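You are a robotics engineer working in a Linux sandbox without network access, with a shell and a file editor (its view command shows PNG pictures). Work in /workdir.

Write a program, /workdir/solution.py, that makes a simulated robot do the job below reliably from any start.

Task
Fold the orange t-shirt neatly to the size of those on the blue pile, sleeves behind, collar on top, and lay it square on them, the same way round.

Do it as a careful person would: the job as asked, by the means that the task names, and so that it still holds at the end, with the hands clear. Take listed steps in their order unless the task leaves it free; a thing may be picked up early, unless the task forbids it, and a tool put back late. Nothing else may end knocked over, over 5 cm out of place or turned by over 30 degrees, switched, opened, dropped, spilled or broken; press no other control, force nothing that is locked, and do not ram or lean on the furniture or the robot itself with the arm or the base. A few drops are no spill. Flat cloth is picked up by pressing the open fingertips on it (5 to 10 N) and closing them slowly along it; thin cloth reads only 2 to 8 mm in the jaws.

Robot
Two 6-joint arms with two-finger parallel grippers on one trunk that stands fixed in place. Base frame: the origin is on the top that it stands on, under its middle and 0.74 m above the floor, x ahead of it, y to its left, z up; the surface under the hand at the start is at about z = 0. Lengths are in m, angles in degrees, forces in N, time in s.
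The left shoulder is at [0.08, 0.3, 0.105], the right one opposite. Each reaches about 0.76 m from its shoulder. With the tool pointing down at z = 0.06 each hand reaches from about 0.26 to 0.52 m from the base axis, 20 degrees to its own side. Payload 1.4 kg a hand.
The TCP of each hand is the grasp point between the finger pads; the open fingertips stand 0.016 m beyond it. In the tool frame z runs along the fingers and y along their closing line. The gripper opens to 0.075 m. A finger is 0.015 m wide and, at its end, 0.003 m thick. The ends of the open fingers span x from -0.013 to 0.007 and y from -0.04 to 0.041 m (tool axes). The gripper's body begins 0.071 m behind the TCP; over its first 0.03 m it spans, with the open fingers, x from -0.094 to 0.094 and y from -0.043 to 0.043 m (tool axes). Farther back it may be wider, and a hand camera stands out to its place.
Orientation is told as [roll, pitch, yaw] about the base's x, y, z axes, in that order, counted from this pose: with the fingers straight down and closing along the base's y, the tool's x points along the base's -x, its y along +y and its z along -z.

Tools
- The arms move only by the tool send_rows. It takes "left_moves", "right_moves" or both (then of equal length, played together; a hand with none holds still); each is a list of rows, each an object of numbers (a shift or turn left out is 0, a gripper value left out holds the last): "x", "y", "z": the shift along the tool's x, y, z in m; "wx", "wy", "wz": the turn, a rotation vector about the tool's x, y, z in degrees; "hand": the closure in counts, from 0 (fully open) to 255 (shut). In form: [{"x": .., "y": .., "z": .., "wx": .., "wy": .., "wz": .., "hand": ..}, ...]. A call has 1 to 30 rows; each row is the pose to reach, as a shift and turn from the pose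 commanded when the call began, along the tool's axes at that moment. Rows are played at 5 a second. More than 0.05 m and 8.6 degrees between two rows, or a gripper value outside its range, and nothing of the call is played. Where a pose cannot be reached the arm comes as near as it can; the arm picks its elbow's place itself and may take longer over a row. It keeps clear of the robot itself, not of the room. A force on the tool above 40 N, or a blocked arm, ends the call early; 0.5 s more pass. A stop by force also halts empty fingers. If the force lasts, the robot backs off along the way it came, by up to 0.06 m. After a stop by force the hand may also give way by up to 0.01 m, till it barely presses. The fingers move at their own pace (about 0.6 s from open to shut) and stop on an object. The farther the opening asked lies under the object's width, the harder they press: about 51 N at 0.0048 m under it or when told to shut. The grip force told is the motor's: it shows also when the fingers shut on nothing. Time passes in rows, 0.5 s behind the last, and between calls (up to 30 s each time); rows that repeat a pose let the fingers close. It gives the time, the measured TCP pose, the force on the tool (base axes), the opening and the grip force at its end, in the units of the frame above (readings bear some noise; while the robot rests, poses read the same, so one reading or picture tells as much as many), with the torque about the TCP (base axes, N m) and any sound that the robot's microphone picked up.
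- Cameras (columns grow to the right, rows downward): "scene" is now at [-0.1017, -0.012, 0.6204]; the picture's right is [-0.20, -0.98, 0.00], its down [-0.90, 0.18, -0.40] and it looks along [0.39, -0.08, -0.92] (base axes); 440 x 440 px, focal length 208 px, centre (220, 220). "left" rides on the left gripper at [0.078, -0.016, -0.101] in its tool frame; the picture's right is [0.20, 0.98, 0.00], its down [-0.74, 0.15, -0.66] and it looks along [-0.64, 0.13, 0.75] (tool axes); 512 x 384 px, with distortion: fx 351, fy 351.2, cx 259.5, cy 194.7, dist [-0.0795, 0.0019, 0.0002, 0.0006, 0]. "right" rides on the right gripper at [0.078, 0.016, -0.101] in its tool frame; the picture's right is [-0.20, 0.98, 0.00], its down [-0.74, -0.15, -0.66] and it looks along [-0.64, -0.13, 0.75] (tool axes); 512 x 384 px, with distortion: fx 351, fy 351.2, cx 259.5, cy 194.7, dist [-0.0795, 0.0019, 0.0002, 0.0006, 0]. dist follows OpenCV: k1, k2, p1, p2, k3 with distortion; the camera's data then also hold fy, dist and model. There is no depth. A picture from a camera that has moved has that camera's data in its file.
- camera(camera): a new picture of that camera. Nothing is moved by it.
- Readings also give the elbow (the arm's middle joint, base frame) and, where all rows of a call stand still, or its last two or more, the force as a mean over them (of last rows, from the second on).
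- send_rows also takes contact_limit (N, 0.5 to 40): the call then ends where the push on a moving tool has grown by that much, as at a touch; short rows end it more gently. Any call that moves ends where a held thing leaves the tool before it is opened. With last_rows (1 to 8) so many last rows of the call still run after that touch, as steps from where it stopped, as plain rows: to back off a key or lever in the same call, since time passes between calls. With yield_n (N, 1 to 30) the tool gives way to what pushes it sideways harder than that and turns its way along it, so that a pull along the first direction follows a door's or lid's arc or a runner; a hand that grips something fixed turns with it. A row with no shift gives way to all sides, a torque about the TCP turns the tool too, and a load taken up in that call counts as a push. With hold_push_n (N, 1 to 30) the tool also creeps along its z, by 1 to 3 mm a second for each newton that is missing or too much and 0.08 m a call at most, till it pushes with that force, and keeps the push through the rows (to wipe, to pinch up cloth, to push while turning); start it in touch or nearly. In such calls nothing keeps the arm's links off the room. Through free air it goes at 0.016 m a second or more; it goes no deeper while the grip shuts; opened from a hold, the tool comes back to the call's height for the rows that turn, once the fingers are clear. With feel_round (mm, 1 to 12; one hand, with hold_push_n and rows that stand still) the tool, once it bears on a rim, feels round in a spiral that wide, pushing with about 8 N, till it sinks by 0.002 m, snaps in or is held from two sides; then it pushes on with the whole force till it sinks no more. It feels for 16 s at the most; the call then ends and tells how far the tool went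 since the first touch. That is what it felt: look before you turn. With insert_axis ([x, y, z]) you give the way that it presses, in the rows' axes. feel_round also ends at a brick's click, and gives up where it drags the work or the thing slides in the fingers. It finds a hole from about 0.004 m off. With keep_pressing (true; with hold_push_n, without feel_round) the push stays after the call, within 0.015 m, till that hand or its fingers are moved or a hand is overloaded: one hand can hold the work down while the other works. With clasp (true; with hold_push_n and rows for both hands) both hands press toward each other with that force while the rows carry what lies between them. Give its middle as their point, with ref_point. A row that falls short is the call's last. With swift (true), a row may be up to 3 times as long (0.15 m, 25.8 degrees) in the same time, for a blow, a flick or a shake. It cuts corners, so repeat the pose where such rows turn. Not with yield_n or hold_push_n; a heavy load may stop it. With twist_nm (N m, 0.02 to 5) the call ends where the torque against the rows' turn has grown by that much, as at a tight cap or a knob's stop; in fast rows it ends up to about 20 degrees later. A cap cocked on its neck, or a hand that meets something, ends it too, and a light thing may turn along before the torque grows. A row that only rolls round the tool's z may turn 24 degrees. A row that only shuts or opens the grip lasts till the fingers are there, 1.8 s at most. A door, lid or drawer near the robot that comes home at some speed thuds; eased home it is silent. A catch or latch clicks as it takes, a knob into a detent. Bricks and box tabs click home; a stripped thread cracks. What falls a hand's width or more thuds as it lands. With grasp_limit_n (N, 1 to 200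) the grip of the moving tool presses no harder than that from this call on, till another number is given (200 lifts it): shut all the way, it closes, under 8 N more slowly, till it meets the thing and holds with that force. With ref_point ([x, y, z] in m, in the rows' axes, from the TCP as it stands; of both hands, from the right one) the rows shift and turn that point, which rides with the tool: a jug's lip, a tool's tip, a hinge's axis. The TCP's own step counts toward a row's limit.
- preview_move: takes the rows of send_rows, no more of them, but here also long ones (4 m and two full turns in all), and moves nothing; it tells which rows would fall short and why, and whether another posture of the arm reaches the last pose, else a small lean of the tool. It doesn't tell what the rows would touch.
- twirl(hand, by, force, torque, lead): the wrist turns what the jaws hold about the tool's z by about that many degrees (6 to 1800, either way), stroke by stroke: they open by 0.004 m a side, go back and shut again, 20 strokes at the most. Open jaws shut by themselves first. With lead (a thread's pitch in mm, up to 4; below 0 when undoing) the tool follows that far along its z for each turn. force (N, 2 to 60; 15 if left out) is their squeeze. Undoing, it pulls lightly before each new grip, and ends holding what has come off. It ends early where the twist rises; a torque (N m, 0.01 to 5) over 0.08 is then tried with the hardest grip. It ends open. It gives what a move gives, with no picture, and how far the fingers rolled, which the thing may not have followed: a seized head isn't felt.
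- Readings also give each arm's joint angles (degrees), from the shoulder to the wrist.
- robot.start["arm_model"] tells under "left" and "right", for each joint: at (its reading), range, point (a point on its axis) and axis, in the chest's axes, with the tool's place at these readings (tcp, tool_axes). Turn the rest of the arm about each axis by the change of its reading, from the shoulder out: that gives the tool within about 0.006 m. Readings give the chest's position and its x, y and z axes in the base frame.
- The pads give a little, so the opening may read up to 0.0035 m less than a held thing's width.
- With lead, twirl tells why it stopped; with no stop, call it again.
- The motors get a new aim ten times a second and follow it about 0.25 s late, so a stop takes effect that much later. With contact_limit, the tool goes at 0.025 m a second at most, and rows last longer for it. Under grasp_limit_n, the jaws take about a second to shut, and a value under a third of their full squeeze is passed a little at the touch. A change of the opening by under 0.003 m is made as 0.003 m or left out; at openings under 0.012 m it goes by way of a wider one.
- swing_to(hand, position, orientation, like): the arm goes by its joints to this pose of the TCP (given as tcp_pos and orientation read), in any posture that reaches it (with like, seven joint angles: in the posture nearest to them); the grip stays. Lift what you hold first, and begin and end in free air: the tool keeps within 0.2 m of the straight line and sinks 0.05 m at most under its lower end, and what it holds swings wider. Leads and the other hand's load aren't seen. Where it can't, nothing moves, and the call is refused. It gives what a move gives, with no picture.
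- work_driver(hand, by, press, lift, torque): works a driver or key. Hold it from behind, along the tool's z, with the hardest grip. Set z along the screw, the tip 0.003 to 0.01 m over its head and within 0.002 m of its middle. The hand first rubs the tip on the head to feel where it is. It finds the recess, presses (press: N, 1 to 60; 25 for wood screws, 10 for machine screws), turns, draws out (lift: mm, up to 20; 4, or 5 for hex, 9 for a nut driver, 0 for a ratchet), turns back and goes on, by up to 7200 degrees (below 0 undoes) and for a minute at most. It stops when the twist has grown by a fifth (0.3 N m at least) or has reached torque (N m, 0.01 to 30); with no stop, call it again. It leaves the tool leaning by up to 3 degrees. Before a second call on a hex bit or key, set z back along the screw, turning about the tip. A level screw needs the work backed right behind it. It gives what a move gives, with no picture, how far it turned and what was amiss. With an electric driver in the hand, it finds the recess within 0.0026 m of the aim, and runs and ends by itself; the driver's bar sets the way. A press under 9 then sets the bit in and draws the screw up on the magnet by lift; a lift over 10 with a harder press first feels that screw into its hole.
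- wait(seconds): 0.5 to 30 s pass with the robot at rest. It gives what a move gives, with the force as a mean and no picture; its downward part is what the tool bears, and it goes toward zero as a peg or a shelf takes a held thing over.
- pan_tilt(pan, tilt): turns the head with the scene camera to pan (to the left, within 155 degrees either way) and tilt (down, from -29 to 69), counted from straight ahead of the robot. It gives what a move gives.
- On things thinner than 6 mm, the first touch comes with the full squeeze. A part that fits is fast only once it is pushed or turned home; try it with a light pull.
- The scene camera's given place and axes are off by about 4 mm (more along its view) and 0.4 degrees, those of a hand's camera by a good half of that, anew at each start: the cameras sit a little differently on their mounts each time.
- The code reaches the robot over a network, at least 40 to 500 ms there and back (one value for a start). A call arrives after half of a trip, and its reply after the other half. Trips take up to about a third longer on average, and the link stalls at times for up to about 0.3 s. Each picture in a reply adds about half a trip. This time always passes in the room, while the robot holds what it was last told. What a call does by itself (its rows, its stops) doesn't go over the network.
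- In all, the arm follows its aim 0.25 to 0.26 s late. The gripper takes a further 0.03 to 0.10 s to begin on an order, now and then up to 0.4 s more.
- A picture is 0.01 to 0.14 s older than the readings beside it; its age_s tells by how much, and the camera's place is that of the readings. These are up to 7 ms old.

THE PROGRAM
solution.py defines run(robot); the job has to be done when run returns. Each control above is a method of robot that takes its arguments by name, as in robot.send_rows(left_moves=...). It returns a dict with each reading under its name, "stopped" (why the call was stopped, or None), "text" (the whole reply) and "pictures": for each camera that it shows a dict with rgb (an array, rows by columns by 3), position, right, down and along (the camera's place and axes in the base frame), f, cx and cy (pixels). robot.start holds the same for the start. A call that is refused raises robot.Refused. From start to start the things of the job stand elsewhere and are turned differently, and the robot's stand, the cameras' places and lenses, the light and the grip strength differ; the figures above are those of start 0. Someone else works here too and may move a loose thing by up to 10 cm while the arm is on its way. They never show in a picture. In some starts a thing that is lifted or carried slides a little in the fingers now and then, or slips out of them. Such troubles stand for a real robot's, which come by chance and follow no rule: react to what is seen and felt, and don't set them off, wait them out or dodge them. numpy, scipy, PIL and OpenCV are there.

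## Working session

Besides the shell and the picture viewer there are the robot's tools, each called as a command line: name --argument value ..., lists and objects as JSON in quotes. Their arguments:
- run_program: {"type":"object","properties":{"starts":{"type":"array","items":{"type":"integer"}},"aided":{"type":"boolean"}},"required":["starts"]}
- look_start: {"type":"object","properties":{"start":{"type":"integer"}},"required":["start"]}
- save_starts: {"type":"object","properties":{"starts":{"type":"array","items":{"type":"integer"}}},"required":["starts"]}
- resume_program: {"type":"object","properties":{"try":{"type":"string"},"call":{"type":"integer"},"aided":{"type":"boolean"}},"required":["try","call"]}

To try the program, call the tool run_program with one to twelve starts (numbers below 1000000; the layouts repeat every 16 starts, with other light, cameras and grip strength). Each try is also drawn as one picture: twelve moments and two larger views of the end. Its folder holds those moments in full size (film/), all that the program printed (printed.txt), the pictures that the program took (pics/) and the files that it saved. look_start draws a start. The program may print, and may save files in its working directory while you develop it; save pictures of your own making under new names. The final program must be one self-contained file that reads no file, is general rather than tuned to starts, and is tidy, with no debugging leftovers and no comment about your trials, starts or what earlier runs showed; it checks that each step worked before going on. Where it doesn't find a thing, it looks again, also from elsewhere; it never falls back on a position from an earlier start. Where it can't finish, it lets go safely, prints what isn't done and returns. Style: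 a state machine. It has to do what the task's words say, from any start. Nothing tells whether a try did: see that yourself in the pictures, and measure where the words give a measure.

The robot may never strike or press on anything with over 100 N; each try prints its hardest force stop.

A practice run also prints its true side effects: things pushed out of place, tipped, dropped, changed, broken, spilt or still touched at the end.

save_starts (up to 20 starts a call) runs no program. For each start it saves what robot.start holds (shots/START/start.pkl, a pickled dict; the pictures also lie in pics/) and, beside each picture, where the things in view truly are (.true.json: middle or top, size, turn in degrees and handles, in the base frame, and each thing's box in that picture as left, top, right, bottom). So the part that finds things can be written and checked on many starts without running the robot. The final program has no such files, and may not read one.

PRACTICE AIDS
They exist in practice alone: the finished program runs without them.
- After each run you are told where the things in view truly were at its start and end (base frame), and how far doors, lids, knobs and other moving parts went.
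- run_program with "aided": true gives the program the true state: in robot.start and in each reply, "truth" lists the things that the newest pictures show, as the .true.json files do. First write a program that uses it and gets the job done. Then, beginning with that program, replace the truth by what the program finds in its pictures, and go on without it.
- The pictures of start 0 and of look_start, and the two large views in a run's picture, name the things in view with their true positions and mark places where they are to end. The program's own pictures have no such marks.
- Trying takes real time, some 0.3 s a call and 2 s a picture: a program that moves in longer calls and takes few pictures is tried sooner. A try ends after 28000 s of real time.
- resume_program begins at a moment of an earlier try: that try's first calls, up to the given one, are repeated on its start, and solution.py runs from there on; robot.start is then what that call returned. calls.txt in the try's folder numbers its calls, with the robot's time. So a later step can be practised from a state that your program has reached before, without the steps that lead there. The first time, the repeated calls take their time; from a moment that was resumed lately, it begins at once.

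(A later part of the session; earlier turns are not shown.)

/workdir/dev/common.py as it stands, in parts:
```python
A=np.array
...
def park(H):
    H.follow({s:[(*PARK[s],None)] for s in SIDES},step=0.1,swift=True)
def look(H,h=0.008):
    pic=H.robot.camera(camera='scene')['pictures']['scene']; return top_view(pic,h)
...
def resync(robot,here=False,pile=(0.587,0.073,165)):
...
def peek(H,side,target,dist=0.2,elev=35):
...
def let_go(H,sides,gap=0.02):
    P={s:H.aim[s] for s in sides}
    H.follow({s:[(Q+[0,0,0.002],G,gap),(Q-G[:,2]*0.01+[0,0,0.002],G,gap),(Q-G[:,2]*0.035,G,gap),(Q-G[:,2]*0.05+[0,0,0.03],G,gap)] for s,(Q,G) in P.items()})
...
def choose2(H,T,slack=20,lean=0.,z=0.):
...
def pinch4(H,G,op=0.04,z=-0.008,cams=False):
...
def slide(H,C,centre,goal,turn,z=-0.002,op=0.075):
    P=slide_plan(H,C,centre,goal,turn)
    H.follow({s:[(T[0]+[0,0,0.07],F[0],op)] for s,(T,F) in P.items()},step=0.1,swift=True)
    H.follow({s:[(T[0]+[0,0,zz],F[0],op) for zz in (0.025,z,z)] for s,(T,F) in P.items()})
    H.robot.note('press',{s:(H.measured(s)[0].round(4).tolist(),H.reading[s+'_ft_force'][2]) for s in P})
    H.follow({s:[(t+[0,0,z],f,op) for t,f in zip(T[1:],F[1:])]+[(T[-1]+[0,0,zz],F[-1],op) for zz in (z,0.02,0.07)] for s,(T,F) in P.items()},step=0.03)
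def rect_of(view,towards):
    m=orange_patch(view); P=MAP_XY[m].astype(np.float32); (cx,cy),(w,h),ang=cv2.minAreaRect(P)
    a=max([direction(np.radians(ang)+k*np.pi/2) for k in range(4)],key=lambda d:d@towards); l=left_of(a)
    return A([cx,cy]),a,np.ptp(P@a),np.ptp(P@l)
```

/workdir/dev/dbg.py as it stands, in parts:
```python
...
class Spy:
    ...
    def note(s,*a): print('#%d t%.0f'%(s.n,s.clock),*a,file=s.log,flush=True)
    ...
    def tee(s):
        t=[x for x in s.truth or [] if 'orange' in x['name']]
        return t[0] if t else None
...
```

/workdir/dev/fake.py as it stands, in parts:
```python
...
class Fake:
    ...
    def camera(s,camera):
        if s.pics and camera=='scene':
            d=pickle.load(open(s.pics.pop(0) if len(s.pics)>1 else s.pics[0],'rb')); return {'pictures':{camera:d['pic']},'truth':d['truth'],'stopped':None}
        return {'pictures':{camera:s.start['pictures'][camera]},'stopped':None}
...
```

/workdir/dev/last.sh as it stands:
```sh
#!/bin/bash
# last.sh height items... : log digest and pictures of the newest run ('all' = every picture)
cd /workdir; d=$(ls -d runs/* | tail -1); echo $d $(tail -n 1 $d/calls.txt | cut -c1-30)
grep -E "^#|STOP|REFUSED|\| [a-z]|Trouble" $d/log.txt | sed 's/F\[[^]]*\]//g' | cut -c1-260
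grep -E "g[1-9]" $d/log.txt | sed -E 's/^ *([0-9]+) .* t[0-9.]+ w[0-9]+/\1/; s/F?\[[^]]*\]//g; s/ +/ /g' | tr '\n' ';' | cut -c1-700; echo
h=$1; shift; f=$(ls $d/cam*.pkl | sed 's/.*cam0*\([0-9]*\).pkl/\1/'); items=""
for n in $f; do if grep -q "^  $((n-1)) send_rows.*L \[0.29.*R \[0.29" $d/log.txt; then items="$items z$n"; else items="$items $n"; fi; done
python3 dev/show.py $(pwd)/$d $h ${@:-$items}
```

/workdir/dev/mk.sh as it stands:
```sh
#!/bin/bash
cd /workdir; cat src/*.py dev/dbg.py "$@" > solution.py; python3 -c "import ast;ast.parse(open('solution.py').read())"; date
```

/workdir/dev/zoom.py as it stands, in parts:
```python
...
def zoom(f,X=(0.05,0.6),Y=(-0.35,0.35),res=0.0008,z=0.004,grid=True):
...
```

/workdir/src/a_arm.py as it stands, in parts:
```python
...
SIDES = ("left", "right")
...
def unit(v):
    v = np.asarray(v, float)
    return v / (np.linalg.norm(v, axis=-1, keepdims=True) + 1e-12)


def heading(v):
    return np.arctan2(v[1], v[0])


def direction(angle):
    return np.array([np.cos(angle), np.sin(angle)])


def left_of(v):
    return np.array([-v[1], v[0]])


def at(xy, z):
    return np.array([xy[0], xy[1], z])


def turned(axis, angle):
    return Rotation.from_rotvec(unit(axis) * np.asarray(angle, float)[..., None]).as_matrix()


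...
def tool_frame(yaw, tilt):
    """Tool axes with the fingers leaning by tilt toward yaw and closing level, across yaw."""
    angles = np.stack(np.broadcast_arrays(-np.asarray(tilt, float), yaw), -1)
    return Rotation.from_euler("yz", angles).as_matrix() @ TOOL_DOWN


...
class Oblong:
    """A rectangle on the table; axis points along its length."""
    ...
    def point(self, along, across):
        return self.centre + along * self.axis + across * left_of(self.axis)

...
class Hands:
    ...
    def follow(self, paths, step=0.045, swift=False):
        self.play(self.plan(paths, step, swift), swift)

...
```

View /tmp/a.png

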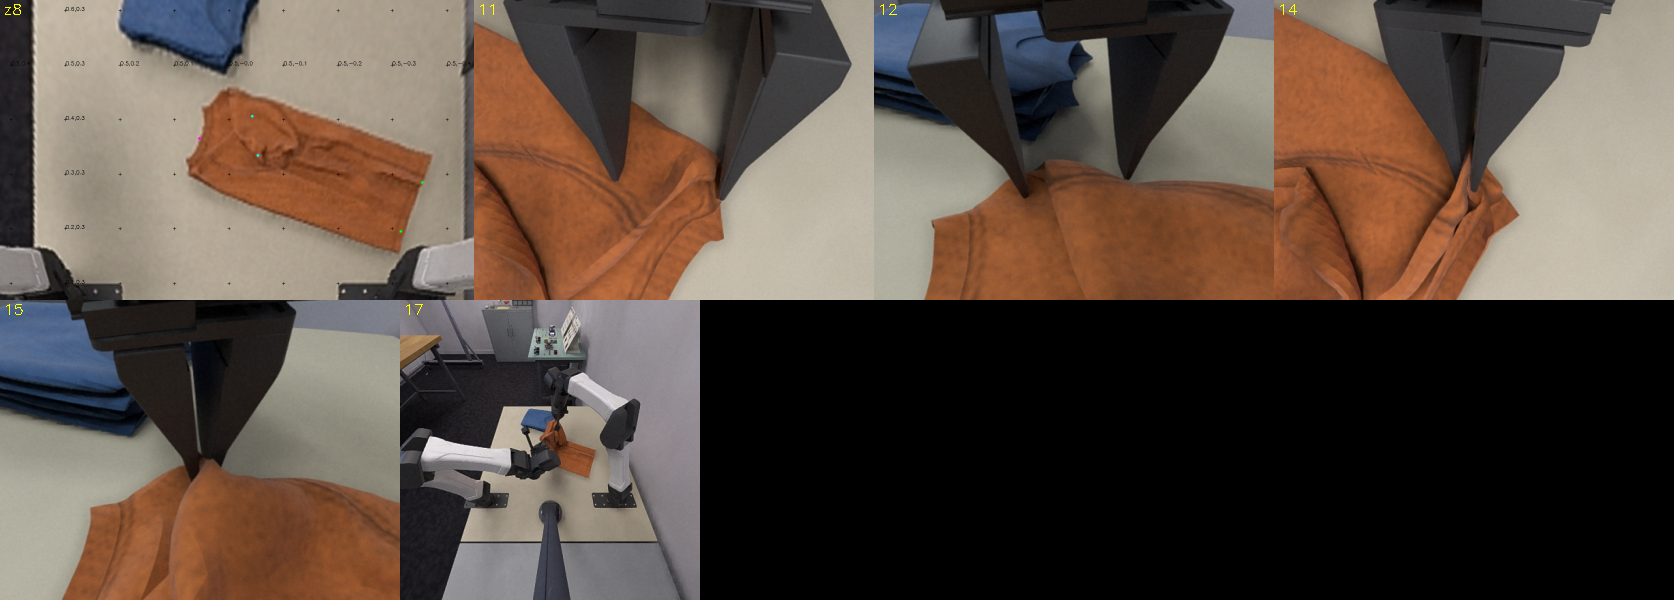

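```bash
cd /workdir; cat runs/033_start11/log.txt | cut -c1-300 | tail -14; cat dev/show.py; python3 dev/show.py $(pwd)/runs/033_start11 300 $(ls runs/033_start11/cam*.pkl | sed 's/.*cam0*\([0-9]*\).pkl/z\1/' | head -3)
```

```text
  1 wait t149.6 w0
  2 swing_to t150.4 w1 L [0.2944, 0.3314, 0.2332] F[0.1, 1.4, -1.0] w0.0204 g0
  3 swing_to t151.2 w1 R [0.2924, -0.331, 0.234] F[-1.0, 0.1, -2.2] w0.0199 g0
#3 t151 slide room 0.07425832851708764 ['yaw0 tilt-0', 'yaw-90 tilt30'] ['yaw45 tilt-0', 'yaw-45 tilt-0']
  4 send_rows t152.8 w2 L [0.2672, 0.119, 0.0855] F[2.3, -1.1, 0.3] w0.0748 g0 R [0.2682, -0.1072, 0.0808] F[-4.7, -5.0, -4.2] w0.0745 g0 n=3
  5 send_rows t154.0 w5 L [0.2663, 0.1185, 0.0208] F[1.5, -1.1, 6.4] w0.0748 g0 R [0.2681, -0.1076, 0.0204] F[1.4, 2.4, 6.0] w0.0743 g0 n=3
#5 t154 press {'left': ([0.2663, 0.1184, 0.0048], 6.4), 'right': ([0.2681, -0.1075, 0.0044], 6.0)}
  6 send_rows t157.8 w23 L [0.3997, -0.0966, 0.0849] F[-6.5, 6.2, -2.6] w0.0748 g0 R [0.1702, -0.1038, 0.0845] F[-1.2, -0.7, -4.1] w0.0745 g0 n=16
  7 send_rows t159.4 w24 L [0.2994, 0.3294, 0.2295] F[-1.9, -0.5, -1.8] w0.0748 g0 R [0.295, -0.3304, 0.2333] F[-5.2, 0.9, -6.4] w0.0745 g0 n=5
  8 camera t159.4 w24 scene oc [[0.097, -0.176, 0.017], [0.096, -0.086, 0.007], [0.433, -0.153, 0.006], [0.4, -0.064, 0.023]] neck [0.494, -0.063, 0.004] open 0.51 top 0.033
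# show.py RUN_DIR items: cam numbers; 'zN' gives a top zoom
import sys,pickle
sys.path.insert(0,'/workdir/dev')
from zoom import *
import glob
d=glob.glob('/workdir/runs/'+sys.argv[1]+'*')[0] if not sys.argv[1].startswith('/') else sys.argv[1]
ims=[]; H=int(sys.argv[2])
for a in sys.argv[3:]:
    if a[0]=='z': im=zoom(f'{d}/cam{int(a[1:]):03d}.pkl',X=(0.07,0.62),Y=(-0.45,0.42))
    else:
        p=pickle.load(open(f'{d}/cam{int(a):03d}.pkl','rb'))['pic']; im=p['rgb'][...,::-1]
        if 'dist' in p: im=im[::-1,::-1]
    k=H/im.shape[0]; im=cv2.resize(im,None,fx=k,fy=k,interpolation=cv2.INTER_AREA if k<1 else cv2.INTER_CUBIC); cv2.putText(im,a,(3,14),0,0.5,(0,255,255),1); ims.append(im)
rows=[[]]
for im in ims:
    if sum(i.shape[1] for i in rows[-1])+im.shape[1]>1800: rows.append([])
    rows[-1].append(im)
rows=[np.hstack(r) for r in rows]; w=max(r.shape[1] for r in rows)
cv2.imwrite('/tmp/a.png',np.vstack([np.pad(r,((0,0),(0,w-r.shape[1]),(0,0))) for r in rows]))
```

View /tmp/a.png

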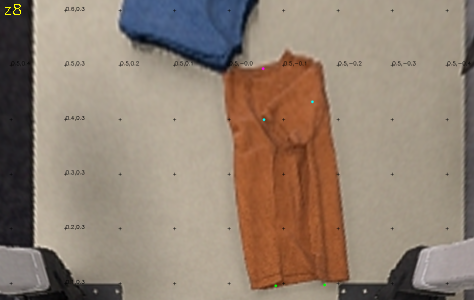

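```bash
cd /workdir; cat > dev/exp10.py <<'E'
def run(robot):
    robot,H=resync(robot)
    try:
        v=look(H)
        c,a,L,W=rect_of(v,A([1,0.])) if 'fk' not in os.getcwd() else (A([0.3,-0.1]),direction(0.1),0.425,0.19)
        l=left_of(a); robot.note(c,a,L,W)
        top=c+a*L/2; sg={'left':1,'right':-1}
        P={s:top-a*0.062+l*sg[s]*0.07 for s in SIDES}
        F=choose2(H,{s:(P[s]+a*0.012,-a) for s in SIDES},slack=20,lean=np.radians(5))
        pinch4(H,{s:(P[s],-a,F[s]) for s in SIDES},op=0.05,cams=False)
        def go(pts,**k): H.follow({s:[(at(P[s]+a*d+l*sg[s]*0.003,z),turned(-at(l,0),np.radians(p))@F[s],None) for d,z,p in pts] for s in SIDES},**k)
        go([(0.01,0.06,0),(0.04,0.16,0),(0.0,0.17,0)],step=0.035)
        robot.camera(camera='scene')
        hem=A(robot.tee()['own_corners'])[:2,:2].mean(0) if 'fk' not in os.getcwd() else c-a*0.12
        d=(hem-P['left'])@a-0.005; robot.note('d',d)
        go([(d+0.14,0.16,0),(d+0.04,0.07,0),(d,0.025,0)],step=0.035)
        robot.camera(camera='left');robot.camera(camera='right')
        let_go(H,SIDES,0.025)
        park(H); look(H); peek(H,'left',A([0.28,-0.12,0.02]),dist=0.3,elev=35)
    except Exception as e:
        robot.note('EXC',traceback.format_exc()); print('EXC',e)
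E
dev/mk.sh dev/common.py dev/exp10.py; python3 dev/fake.py 11; cat /tmp/fk_start11/log.txt | grep -E "^#" | cut -c1-200
```

```text
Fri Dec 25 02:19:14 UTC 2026
11 clock 17
#4 t0 [ 0.3 -0.1] [0.99500417 0.09983342] 0.425 0.19
#4 t0 choose {'left': 'yaw-74 tilt19 lean-5', 'right': 'yaw-84 tilt-30 lean-5'} room 0.038
#6 t4 touch {'left': ([0.4676, -0.0128, -0.0059], -0.3), 'right': ([0.4816, -0.1521, -0.0058], -0.7)}
#7 t7 held {'left': 0.003, 'right': 0.003}
#9 t9 d -0.2755
```

resume_program --try "033_start11" --call 110 --aided true

```text
start 11: the program ran to its end; ended at 180 s after 17 calls; force stops 0; side effects: none; picture: runs/036_start11/film.png
truly, at the start (base frame, m): orange t-shirt middle [0.16, 0.06, 0.028], its own corners (two of the hem, then the upper outer ends) [[0.184, 0.121, 0.002], [0.094, 0.101, 0.002], [0.064, 0.074, 0.001], [0.246, 0.096, 0.001]], the middle of its top edge [0.13, -0.037, 0.002], 21% lying open; folded blue t-shirt middle [0.587, 0.073, 0.031], turned 165.0 degrees; folded blue t-shirt middle [0.587, 0.064, 0.01], turned 162.0 degrees
truly, at the end (base frame, m): orange t-shirt middle [0.249, -0.148, 0.018], its own corners (two of the hem, then the upper outer ends) [[0.13, -0.201, 0.011], [0.143, -0.108, 0.007], [0.26, -0.164, 0.016], [0.222, -0.121, 0.008]], the middle of its top edge [0.228, -0.124, 0.018], 28% lying open; folded blue t-shirt middle [0.582, 0.061, 0.031], turned 168.0 degrees; folded blue t-shirt middle [0.58, 0.052, 0.01], turned 165.0 degrees
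```

```bash
cd /workdir; dev/last.sh 300
```

```text
runs/036_start11 127 179.7 s camera
#4 t162 [ 0.30525059 -0.10277799] [0.99375945 0.11154443] 0.42654587429482116 0.18926047317613093
#4 t162 choose {'left': 'yaw-64 tilt18 lean-5', 'right': 'yaw-84 tilt-30 lean-5'} room 0.039
#6 t166 touch {'left': ([0.4903, -0.0257, 0.0309], 7.8), 'right': ([0.4885, -0.1538, 0.0051], 2.7)}
#7 t169 held {'left': 0.0, 'right': 0.0021}
#9 t171 d -0.30770970316795476
6 L w0.0500 g1 R w0.0496 g0 n=7;7 L w0.0000 g42 R w0.0021 g56 n=10;8 L w0.0000 g42 R w0.0021 g55 n=9;10 L w0.0000 g42 R w0.0021 g55 n=14;
```

View /tmp/a.png

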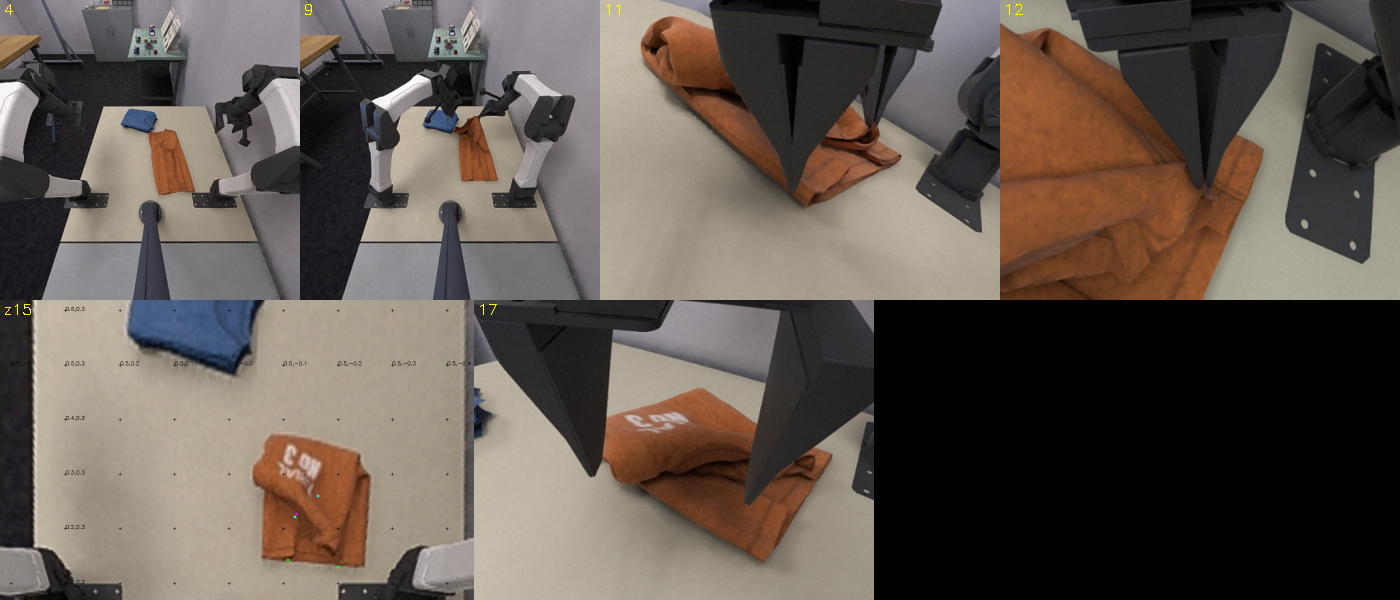

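```bash
cd /workdir; python3 - <<'E'
s=open('dev/exp10.py').read()
s=s.replace("        v=look(H)\n","""        slide(H,{'left':A([0.41,-0.09]),'right':A([0.19,-0.115])},A([0.3,-0.103]),A([0.305,-0.13]),np.radians(-14))
        park(H); v=look(H)
""")
open('dev/exp10.py','w').write(s)
E
dev/mk.sh dev/common.py dev/exp10.py; python3 dev/fake.py 11; cat /tmp/fk_start11/log.txt | grep -E "^#" | cut -c1-200
```

```text
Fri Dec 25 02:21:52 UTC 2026
11 clock 25
#3 t0 slide room 0.05666823736289636 ['yaw-60 tilt20 lean0', 'yaw-74 tilt30 lean0'] ['yaw-195 tilt-0 lean0', 'yaw-209 tilt-0 lean0']
#5 t3 press {'left': ([0.41, -0.09, -0.002], -0.3), 'right': ([0.19, -0.115, -0.002], -0.7)}
#8 t8 [ 0.3 -0.1] [0.99500417 0.09983342] 0.425 0.19
#8 t8 choose {'left': 'yaw-74 tilt19 lean-5', 'right': 'yaw-84 tilt-30 lean-5'} room 0.038
#10 t12 touch {'left': ([0.4676, -0.0128, -0.0059], -0.3), 'right': ([0.4816, -0.1521, -0.0058], -0.7)}
#11 t15 held {'left': 0.003, 'right': 0.003}
#13 t18 d -0.2755
```

resume_program --try "033_start11" --call 110 --aided true

```text
start 11: the program ran to its end; ended at 171 s after 8 calls; force stops 0; side effects: none; picture: runs/037_start11/film.png
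truly, at the start (base frame, m): orange t-shirt middle [0.16, 0.06, 0.028], its own corners (two of the hem, then the upper outer ends) [[0.184, 0.121, 0.002], [0.094, 0.101, 0.002], [0.064, 0.074, 0.001], [0.246, 0.096, 0.001]], the middle of its top edge [0.13, -0.037, 0.002], 21% lying open; folded blue t-shirt middle [0.587, 0.073, 0.031], turned 165.0 degrees; folded blue t-shirt middle [0.587, 0.064, 0.01], turned 162.0 degrees
truly, at the end (base frame, m): orange t-shirt middle [0.324, -0.13, 0.008], its own corners (two of the hem, then the upper outer ends) [[0.098, -0.144, 0.011], [0.121, -0.051, 0.007], [0.428, -0.21, 0.006], [0.421, -0.115, 0.023]], the middle of its top edge [0.512, -0.141, 0.003], 52% lying open; folded blue t-shirt middle [0.587, 0.073, 0.031], turned 165.0 degrees
EXC no grasp
```

```bash
cd /workdir; dev/last.sh 300
```

```text
runs/037_start11 118 170.4 s camera
#3 t162 slide room 0.05666823736289636 ['yaw-60 tilt20 lean0', 'yaw-74 tilt30 lean0'] ['yaw-195 tilt-0 lean0', 'yaw-209 tilt-0 lean0']
#5 t166 press {'left': ([0.4119, -0.0942, 0.01], 5.6), 'right': ([0.1943, -0.1083, 0.0104], 12.3)}
#8 t170 [ 0.32025599 -0.12418668] [ 0.98913158 -0.14703302] 0.4257810646177431 0.19010040208008433
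#8 t170 EXC Traceback (most recent call last):
    if not len(O['left'][1])*len(O['right'][1]): raise Trouble('no grasp')
<run_path>.Trouble: no grasp
```

View /tmp/a.png

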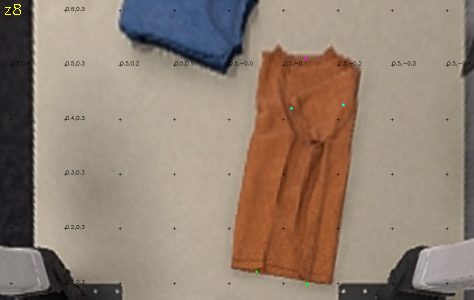

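```bash
cd /workdir; python3 - <<'E'
s=open('dev/exp10.py').read()
s=s.replace("slide(H,{'left':A([0.41,-0.09]),'right':A([0.19,-0.115])},A([0.3,-0.103]),A([0.305,-0.13]),np.radians(-14))","slide(H,{'left':A([0.42,-0.135]),'right':A([0.22,-0.11])},A([0.32,-0.124]),A([0.262,-0.11]),np.radians(6))")
open('dev/exp10.py','w').write(s)
E
dev/mk.sh dev/common.py dev/exp10.py; python3 dev/fake.py 11; cat /tmp/fk_start11/log.txt | grep -E "^#" | cut -c1-200
```

```text
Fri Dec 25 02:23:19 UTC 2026
11 clock 25
#3 t0 slide room 0.039259611525860355 ['yaw-75 tilt30 lean0', 'yaw-69 tilt20 lean0'] ['yaw-210 tilt-0 lean0', 'yaw-204 tilt-0 lean0']
#5 t3 press {'left': ([0.42, -0.135, -0.002], -0.3), 'right': ([0.22, -0.11, -0.002], -0.7)}
#8 t8 [ 0.3 -0.1] [0.99500417 0.09983342] 0.425 0.19
#8 t8 choose {'left': 'yaw-74 tilt19 lean-5', 'right': 'yaw-84 tilt-30 lean-5'} room 0.038
#10 t12 touch {'left': ([0.4676, -0.0128, -0.0058], -0.3), 'right': ([0.4816, -0.1521, -0.0058], -0.7)}
#11 t15 held {'left': 0.003, 'right': 0.003}
#13 t18 d -0.2755
```

resume_program --try "037_start11" --call 118 --aided true

```text
start 11: the program ran to its end; ended at 200 s after 21 calls; force stops 0; side effects: none; picture: runs/038_start11/film.png
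truly, at the start (base frame, m): orange t-shirt middle [0.16, 0.06, 0.028], its own corners (two of the hem, then the upper outer ends) [[0.184, 0.121, 0.002], [0.094, 0.101, 0.002], [0.064, 0.074, 0.001], [0.246, 0.096, 0.001]], the middle of its top edge [0.13, -0.037, 0.002], 21% lying open; folded blue t-shirt middle [0.587, 0.073, 0.031], turned 165.0 degrees; folded blue t-shirt middle [0.587, 0.064, 0.01], turned 162.0 degrees
truly, at the end (base frame, m): orange t-shirt middle [0.218, -0.113, 0.013], its own corners (two of the hem, then the upper outer ends) [[0.116, -0.134, 0.011], [0.145, -0.045, 0.006], [0.2, -0.167, 0.014], [0.178, -0.115, 0.005]], the middle of its top edge [0.118, -0.098, 0.009], 27% lying open; folded blue t-shirt middle [0.587, 0.073, 0.031], turned 165.0 degrees; folded blue t-shirt middle [0.587, 0.064, 0.01], turned 162.0 degrees
```

```bash
cd /workdir; dev/last.sh 300
```

```text
runs/038_start11 139 199.6 s camera
#3 t173 slide room 0.039259611525860355 ['yaw-75 tilt30 lean0', 'yaw-69 tilt20 lean0'] ['yaw-210 tilt-0 lean0', 'yaw-204 tilt-0 lean0']
#5 t177 press {'left': ([0.4255, -0.1423, 0.0132], 3.3), 'right': ([0.2245, -0.1058, 0.0098], 9.0)}
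#8 t181 [ 0.27308273 -0.11451168] [ 0.99497085 -0.10016488] 0.4208926914617039 0.19170216992339326
#8 t181 choose {'left': 'yaw-76 tilt23 lean-5', 'right': 'yaw-96 tilt-25 lean-5'} room 0.035
#10 t185 touch {'left': ([0.458, -0.0685, 0.0144], 5.7), 'right': ([0.4385, -0.2017, 0.0058], 6.1)}
#11 t188 held {'left': 0.0032, 'right': 0.0048}
#13 t191 d -0.27855893927543934
11 L w0.0032 g6 R w0.0048 g7 n=10;12 L w0.0032 g6 R w0.0048 g7 n=9;14 L w0.0032 g6 R w0.0048 g7 n=14;
```

View /tmp/a.png

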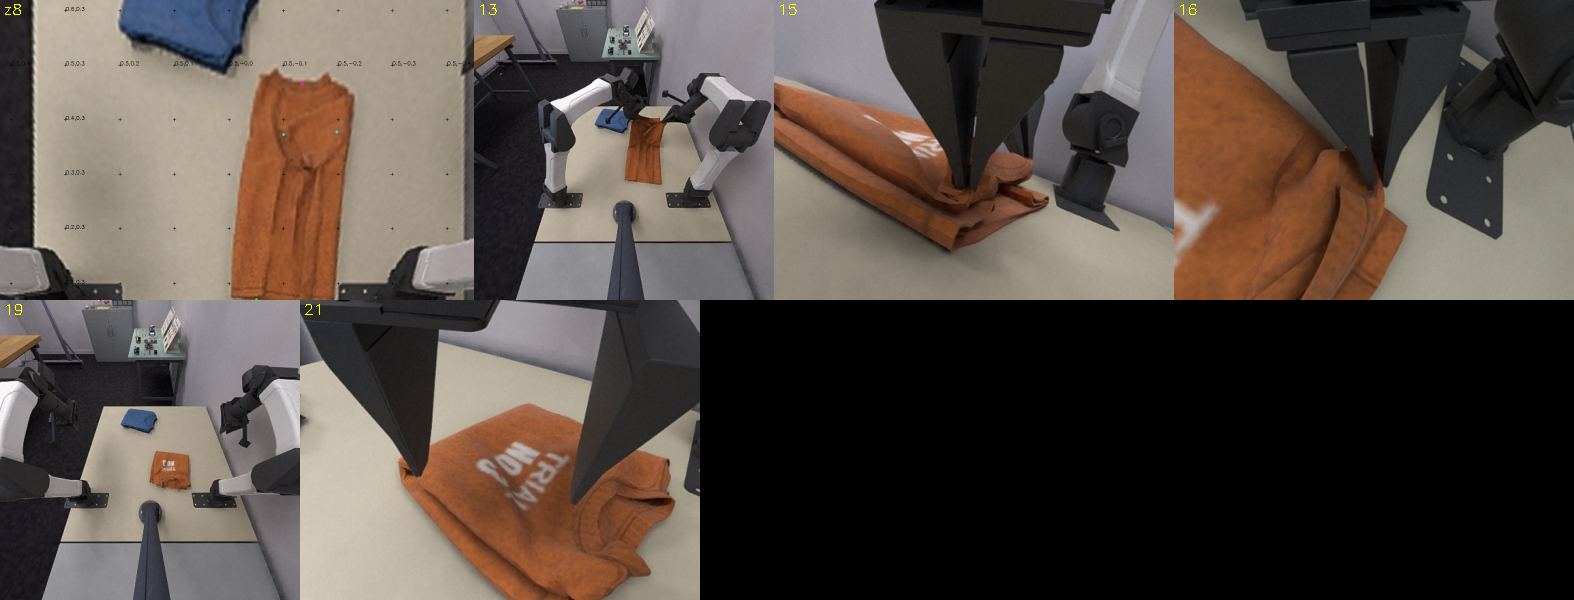

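```bash
cd /workdir; cat dev/zoom.py; python3 - <<'E'
import sys,pickle
sys.path.insert(0,'/workdir/dev')
from zoom import *
im=zoom('runs/038_start11/cam019.pkl',X=(0.07,0.40),Y=(-0.28,0.06))
p=pickle.load(open('runs/038_start11/cam021.pkl','rb'))['pic']['rgb'][::-1,::-1,::-1]
k=560/im.shape[0]; im=cv2.resize(im,None,fx=k,fy=k); p=cv2.resize(p,None,fx=560/384,fy=560/384)
cv2.imwrite('/tmp/a.png',np.hstack([im,p[:im.shape[0]]]))
print(pickle.load(open('runs/038_start11/cam019.pkl','rb'))['truth'])
E
```

```text
import sys,pickle
exec(open('/workdir/src/a_arm.py').read()); exec(open('/workdir/src/b_see.py').read())
def zoom(f,X=(0.05,0.6),Y=(-0.35,0.35),res=0.0008,z=0.004,grid=True):
    d=pickle.load(open(f,'rb')); p=d['pic']
    xs=np.arange(X[1],X[0],-res); ys=np.arange(Y[1],Y[0],-res)
    P=np.stack([*np.meshgrid(xs,ys,indexing='ij'),np.full((len(xs),len(ys)),z)],-1)
    im=cv2.remap(np.ascontiguousarray(p['rgb']),(project(p,P)-0.5).astype('f'),None,cv2.INTER_CUBIC)[...,::-1].copy()
    px=lambda q:(int((Y[1]-q[1])/res),int((X[1]-q[0])/res))
    if grid:
      for x in np.arange(-0.1,0.8,0.1):
        for y in np.arange(-0.5,0.6,0.1):
            cv2.drawMarker(im,px((x,y)),(0,0,0),cv2.MARKER_CROSS,7,1)
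            if abs(y-np.floor(Y[1]*10-.3)/10)<.01 or abs(x-np.floor(X[1]*10-.3)/10)<.01: cv2.putText(im,'%.1f,%.1f'%(x,y),px((x,y)),0,0.4,(0,0,0),1)
    for t in d['truth'] or []:
        if 'own_corners' in t:
            for q,c in zip(t['own_corners']+[t['neck']],[(0,255,0)]*2+[(255,255,0)]*2+[(255,0,255)]): cv2.circle(im,px(q),3,c,-1)
    return im
if __name__=='__main__':
    ims=[zoom(f) for f in sys.argv[1:]]
    if len(ims)%2 and len(ims)>1: ims.append(ims[0]*0)
    cv2.imwrite('/tmp/a.png',np.vstack([np.hstack(ims[i:i+2]) for i in range(0,len(ims),2)]))
[{'name': 'orange t-shirt', 'centre': [0.218, -0.113, 0.013], 'corners': [[0.148, 0.005, 0.015], [0.117, -0.196, 0.022], [0.293, -0.218, 0.025], [0.324, -0.032, 0.015]], 'top_z': 0.04, 'own_corners': [[0.116, -0.134, 0.011], [0.145, -0.045, 0.006], [0.2, -0.167, 0.014], [0.178, -0.115, 0.005]], 'lies_open': 0.27, 'neck': [0.118, -0.098, 0.009]}, {'name': 'folded blue t-shirt', 'centre': [0.587, 0.073, 0.031], 'size': [0.189, 0.229, 0.021], 'yaw': 165.0, 'tilt': 0, 'foot_top_z': [0.021, 0.042]}]
```

View /tmp/a.png

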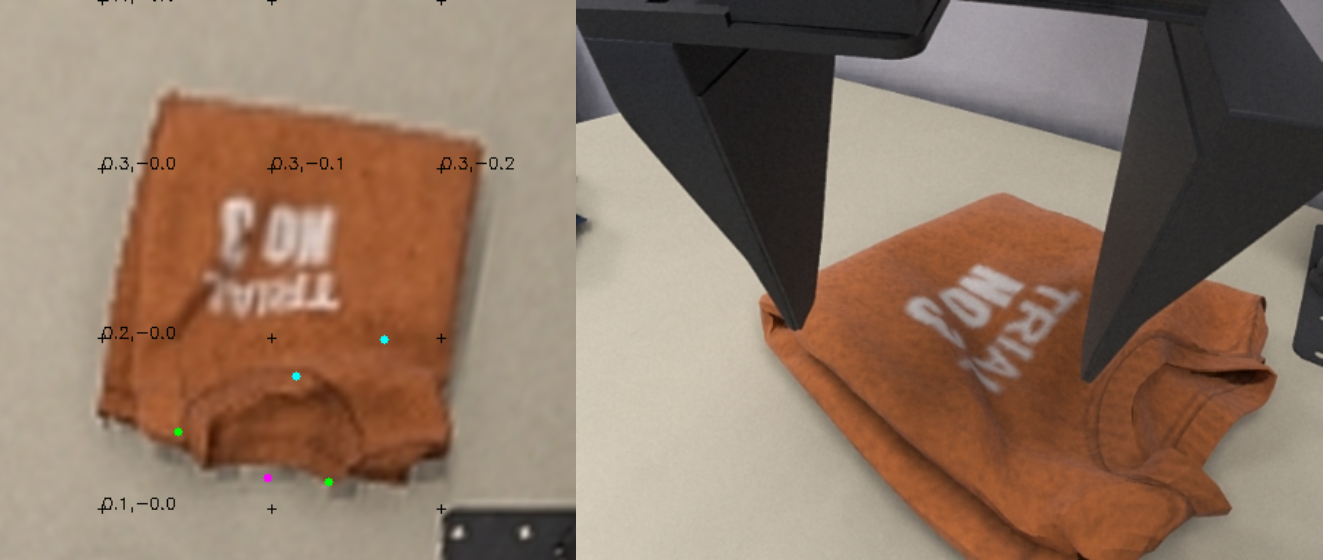

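```bash
cd /workdir; cat > dev/exp11.py <<'E'
def run(robot):
    robot,H=resync(robot)
    try:
        c=A([0.222,-0.11]); a=direction(np.radians(171)); pile=H.table.pile
        slide(H,{'right':c},c,A([0.335,-0.115]),np.radians(88),z=0.002)
        park(H); v=look(H,0.015)
    except Exception as e:
        robot.note('EXC',traceback.format_exc()); print('EXC',e)
E
dev/mk.sh dev/common.py dev/exp11.py; python3 dev/fake.py 11; cat /tmp/fk_start11/log.txt | grep -E "^#" | cut -c1-200
```

```text
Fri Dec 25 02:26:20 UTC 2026
11 clock 8
#5 t3 press {'right': ([0.222, -0.11, 0.002], -0.7)}
```

resume_program --try "038_start11" --call 139 --aided true

```text
start 11: the program ran to its end; ended at 211 s after 8 calls; force stops 0; side effects: none; picture: runs/039_start11/film.png
truly, at the start (base frame, m): orange t-shirt middle [0.16, 0.06, 0.028], its own corners (two of the hem, then the upper outer ends) [[0.184, 0.121, 0.002], [0.094, 0.101, 0.002], [0.064, 0.074, 0.001], [0.246, 0.096, 0.001]], the middle of its top edge [0.13, -0.037, 0.002], 21% lying open; folded blue t-shirt middle [0.587, 0.073, 0.031], turned 165.0 degrees; folded blue t-shirt middle [0.587, 0.064, 0.01], turned 162.0 degrees
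truly, at the end (base frame, m): orange t-shirt middle [0.315, -0.128, 0.012], its own corners (two of the hem, then the upper outer ends) [[0.324, -0.232, 0.011], [0.238, -0.193, 0.006], [0.368, -0.152, 0.014], [0.313, -0.169, 0.004]], the middle of its top edge [0.288, -0.227, 0.008], 28% lying open; folded blue t-shirt middle [0.587, 0.073, 0.031], turned 165.0 degrees
```

```bash
cd /workdir; dev/last.sh 400
```

```text
runs/039_start11 147 210.5 s camera
#5 t206 press {'right': ([0.2186, -0.1064, 0.0117], 7.2)}
```

View /tmp/a.png

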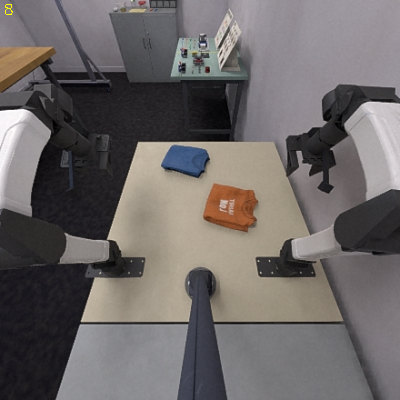

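```bash
cd /workdir; cat > dev/exp12.py <<'E'
def run(robot):
    robot,H=resync(robot)
    try:
        pile=H.table.pile; v=look(H,0.015)
        c,a,L,W=rect_of(v,pile.axis) if 'fk' not in os.getcwd() else (A([0.32,-0.13]),direction(4.4),0.21,0.195)
        robot.note(c,np.degrees(heading(a)),L,W)
        P=Oblong(c,a,L,W); corner=P.point(-L/2,W/2); d=unit(corner-c)
        held=corner-d*0.04
        peek(H,'right',A([0.47,-0.02,0.03]),dist=0.33,elev=35)
        F=choose2(H,{'left':(held+d*0.02,-d)},slack=10,lean=np.radians(4))['left']
        pinch4(H,{'left':(held,-d,F)},op=0.05,z=-0.006,cams=True)
        goal=pile.point(-pile.length/2+0.008,pile.width/2)-d*0.03
        G=tool_frame(np.radians(-30),np.radians(38))
        H.follow({'left':[(at(held+d*0.02,0.05),F,None),(at(held+d*0.06,0.085),F,None)]},step=0.03)
        robot.camera(camera='right')
        H.follow({'left':[(at((held+goal)/2+d*0.02,0.085),F,None)]},step=0.03)
        robot.camera(camera='right')
        H.follow({'left':[(at(goal-d*0.02,0.078),G,None),(at(goal,0.062),G,None)]},step=0.03)
        robot.camera(camera='right');robot.camera(camera='left')
        let_go(H,['left'],0.025)
        park(H); look(H); peek(H,'right',A([0.58,0.07,0.05]),dist=0.33,elev=40)
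    except Exception as e:
        robot.note('EXC',traceback.format_exc()); print('EXC',e)
E
dev/mk.sh dev/common.py dev/exp12.py; python3 dev/fake.py 11; cat /tmp/fk_start11/log.txt | grep -E "^#|Trouble" | cut -c1-200
```

```text
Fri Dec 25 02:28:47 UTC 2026
11 clock 19
#4 t0 [ 0.32 -0.13] -107.89857014243778 0.21 0.195
#6 t2 choose {'left': 'yaw-71 tilt41 lean-4'} room 0.004
#8 t6 touch {'left': ([0.432, -0.0674, -0.0043], -0.3)}
#11 t9 held {'left': 0.003}
```

```bash
cd /workdir; sed -i 's/peek(H,.right.,A(\[0.47,-0.02,0.03\]),dist=0.33,elev=35)/peek(H,"right",A([0.52,-0.02,0.03]),dist=0.42,elev=30)/' dev/exp12.py; dev/mk.sh dev/common.py dev/exp12.py; python3 dev/fake.py 11; cat /tmp/fk_start11/log.txt | grep -E "^#|Trouble" | cut -c1-200
```

```text
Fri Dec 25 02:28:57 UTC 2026
11 clock 18
#4 t0 [ 0.32 -0.13] -107.89857014243778 0.21 0.195
#6 t1 choose {'left': 'yaw-61 tilt25 lean-4'} room 0.035
#8 t4 touch {'left': ([0.432, -0.0674, -0.0043], -0.3)}
#11 t8 held {'left': 0.003}
```

resume_program --try "039_start11" --call 147 --aided true

```text
start 11: the program ran to its end; ended at 232 s after 23 calls; force stops 0; side effects: none; picture: runs/040_start11/film.png
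truly, at the start (base frame, m): orange t-shirt middle [0.16, 0.06, 0.028], its own corners (two of the hem, then the upper outer ends) [[0.184, 0.121, 0.002], [0.094, 0.101, 0.002], [0.064, 0.074, 0.001], [0.246, 0.096, 0.001]], the middle of its top edge [0.13, -0.037, 0.002], 21% lying open; folded blue t-shirt middle [0.587, 0.073, 0.031], turned 165.0 degrees; folded blue t-shirt middle [0.587, 0.064, 0.01], turned 162.0 degrees
truly, at the end (base frame, m): orange t-shirt middle [0.576, 0.048, 0.048], its own corners (two of the hem, then the upper outer ends) [[0.593, -0.049, 0.022], [0.511, -0.022, 0.012], [0.629, 0.028, 0.057], [0.574, 0.008, 0.046]], the middle of its top edge [0.569, -0.05, 0.024], 28% lying open; folded blue t-shirt middle [0.613, 0.093, 0.031], turned 167.0 degrees
```

```bash
cd /workdir; dev/last.sh 300
```

```text
runs/040_start11 170 231.8 s camera
#4 t213 [ 0.31384686 -0.13589989] -103.52315521240234 0.21564823696577412 0.21340831467825516
#6 t215 choose {'left': 'yaw-68 tilt21 lean-4'} room 0.034
#8 t218 touch {'left': ([0.4314, -0.0679, 0.0098], 7.2)}
#11 t221 held {'left': 0.0017}
10 L w0.0017 g55 n=11;12 L w0.0017 g55 n=5;14 L w0.0011 g55 n=5;16 L w0.0008 g55 n=7;
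```

View /tmp/a.png

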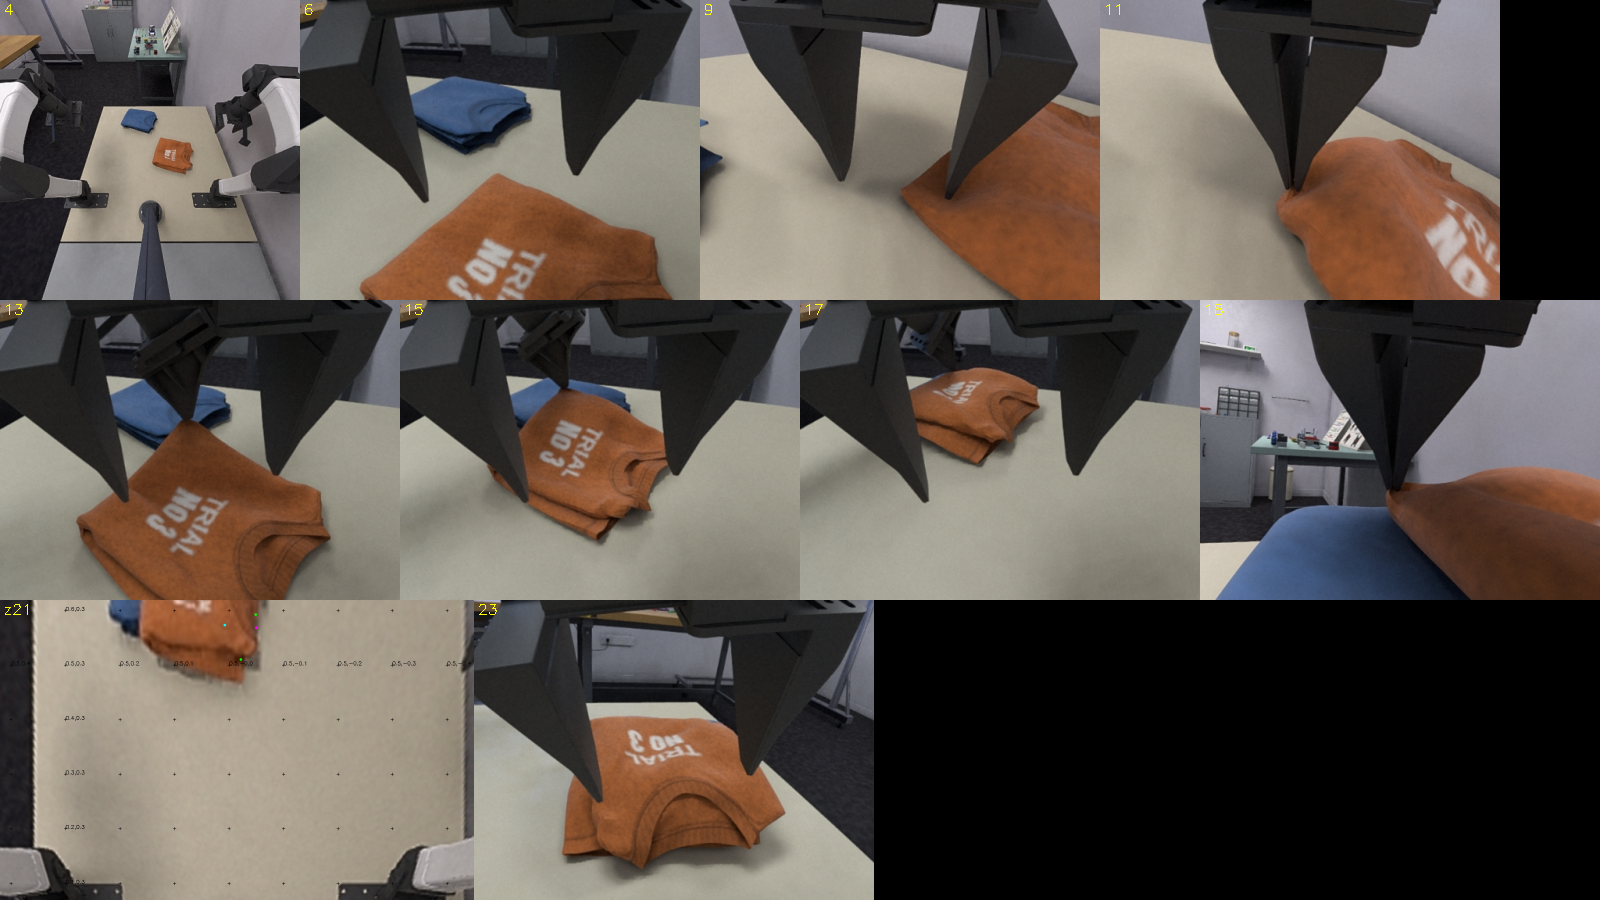

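```bash
cd /workdir; python3 - <<'E'
s=open('dev/exp12.py').read()
i=s.index("        H.follow({'left':[(at(held+d*0.02,0.05)"); j=s.index("        robot.camera(camera='right');robot.camera(camera='left')")
s=s[:i]+"""        T=pile.point(pile.length/2,-pile.width/2); e=unit(goal-T); D=np.linalg.norm(goal-T); robot.note('D',D)
        def go(pts): H.follow({'left':[(at(T+e*s,z),f,None) for s,z,f in pts]},step=0.03)
        H.follow({'left':[(at(held+d*0.02,0.12),F,None)]},step=0.03)
        go([(0.02,0.24,F),(0.06,0.27,F)])
        robot.camera(camera='right');robot.camera(camera='scene')
        go([(0.11,0.26,F),(0.19,0.18,G)])
        robot.camera(camera='right')
        go([(D-0.015,0.10,G),(D,0.06,G)])
"""+s[j:]
s=s.replace("cams=True","cams=False").replace("op=0.05","op=0.055").replace("d*0.04\n","d*0.045\n")
open('dev/exp13.py','w').write(s)
E
dev/mk.sh dev/common.py dev/exp13.py; python3 dev/fake.py 11; cat /tmp/fk_start11/log.txt | grep -E "^#|Trouble" | cut -c1-200
```

```text
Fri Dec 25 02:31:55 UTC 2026
11 clock 21
#4 t0 [ 0.32 -0.13] -107.89857014243778 0.21 0.195
#6 t1 choose {'left': 'yaw-71 tilt26 lean-4'} room 0.036
#8 t4 touch {'left': ([0.4298, -0.0686, -0.0041], -0.3)}
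#9 t8 held {'left': 0.003}
#9 t8 D 0.2609352344665715
```

resume_program --try "039_start11" --call 147 --aided true

```text
start 11: the program ran to its end; ended at 223 s after 10 calls; force stops 0; side effects: none; picture: runs/041_start11/film.png
truly, at the start (base frame, m): orange t-shirt middle [0.16, 0.06, 0.028], its own corners (two of the hem, then the upper outer ends) [[0.184, 0.121, 0.002], [0.094, 0.101, 0.002], [0.064, 0.074, 0.001], [0.246, 0.096, 0.001]], the middle of its top edge [0.13, -0.037, 0.002], 21% lying open; folded blue t-shirt middle [0.587, 0.073, 0.031], turned 165.0 degrees; folded blue t-shirt middle [0.587, 0.064, 0.01], turned 162.0 degrees
truly, at the end (base frame, m): orange t-shirt middle [0.322, -0.128, 0.012], its own corners (two of the hem, then the upper outer ends) [[0.32, -0.233, 0.011], [0.238, -0.185, 0.006], [0.372, -0.157, 0.014], [0.315, -0.169, 0.004]], the middle of its top edge [0.286, -0.225, 0.009], 28% lying open; folded blue t-shirt middle [0.587, 0.073, 0.031], turned 165.0 degrees; folded blue t-shirt middle [0.587, 0.064, 0.01], turned 162.0 degrees
EXC a move ended early: stopped in row 4 (left hand): the held thing left the tool; the commanded pose is now the measured one
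```

```bash
cd /workdir; dev/last.sh 300 11 12 14 16 17 20 22
```

```text
runs/041_start11 157 223.2 s send_rows
#4 t213 [ 0.31406569 -0.13590701] -103.44861602783206 0.21561651238612495 0.21371364367236612
#6 t215 choose {'left': 'yaw-68 tilt26 lean-4'} room 0.035
#8 t218 touch {'left': ([0.4309, -0.0714, 0.0105], 5.9)}
#9 t222 held {'left': 0.0}
#9 t222 D 0.26083143315791624
  10 send_rows t223.2 w31 L [0.4168, -0.0652, 0.1126]  w0.0000 g42 n=4 STOP stopped in row 4 (left hand): the held thing left the tool; the commanded pose is now the measured one | stopped in row 4 (left hand): the held thing left the tool; the commanded pose 
#10 t223 EXC Traceback (most recent call last):
    raise Trouble(f"a move ended early: {self.reading['stopped'] or 'out of reach'}")
<run_path>.Trouble: a move ended early: stopped in row 4 (left hand): the held thing left the tool; the commanded pose is now the measured one
9 L w0.0000 g42 n=13;10 L w0.0000 g42 n=4 STOP stopped in row 4 (left hand): the held thing left the tool; the commanded pose is now the measured one | stopped in row 4 (left hand): the held thing left the tool; the commanded pose is now the measured one;
Traceback (most recent call last):
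  File "/workdir/dev/show.py", line 11, in <module>
    p=pickle.load(open(f'{d}/cam{int(a):03d}.pkl','rb'))['pic']; im=p['rgb'][...,::-1]
                  ~~~~^^^^^^^^^^^^^^^^^^^^^^^^^^^^^^^^^
FileNotFoundError: [Errno 2] No such file or directory: '/workdir/runs/041_start11/cam011.pkl'
```

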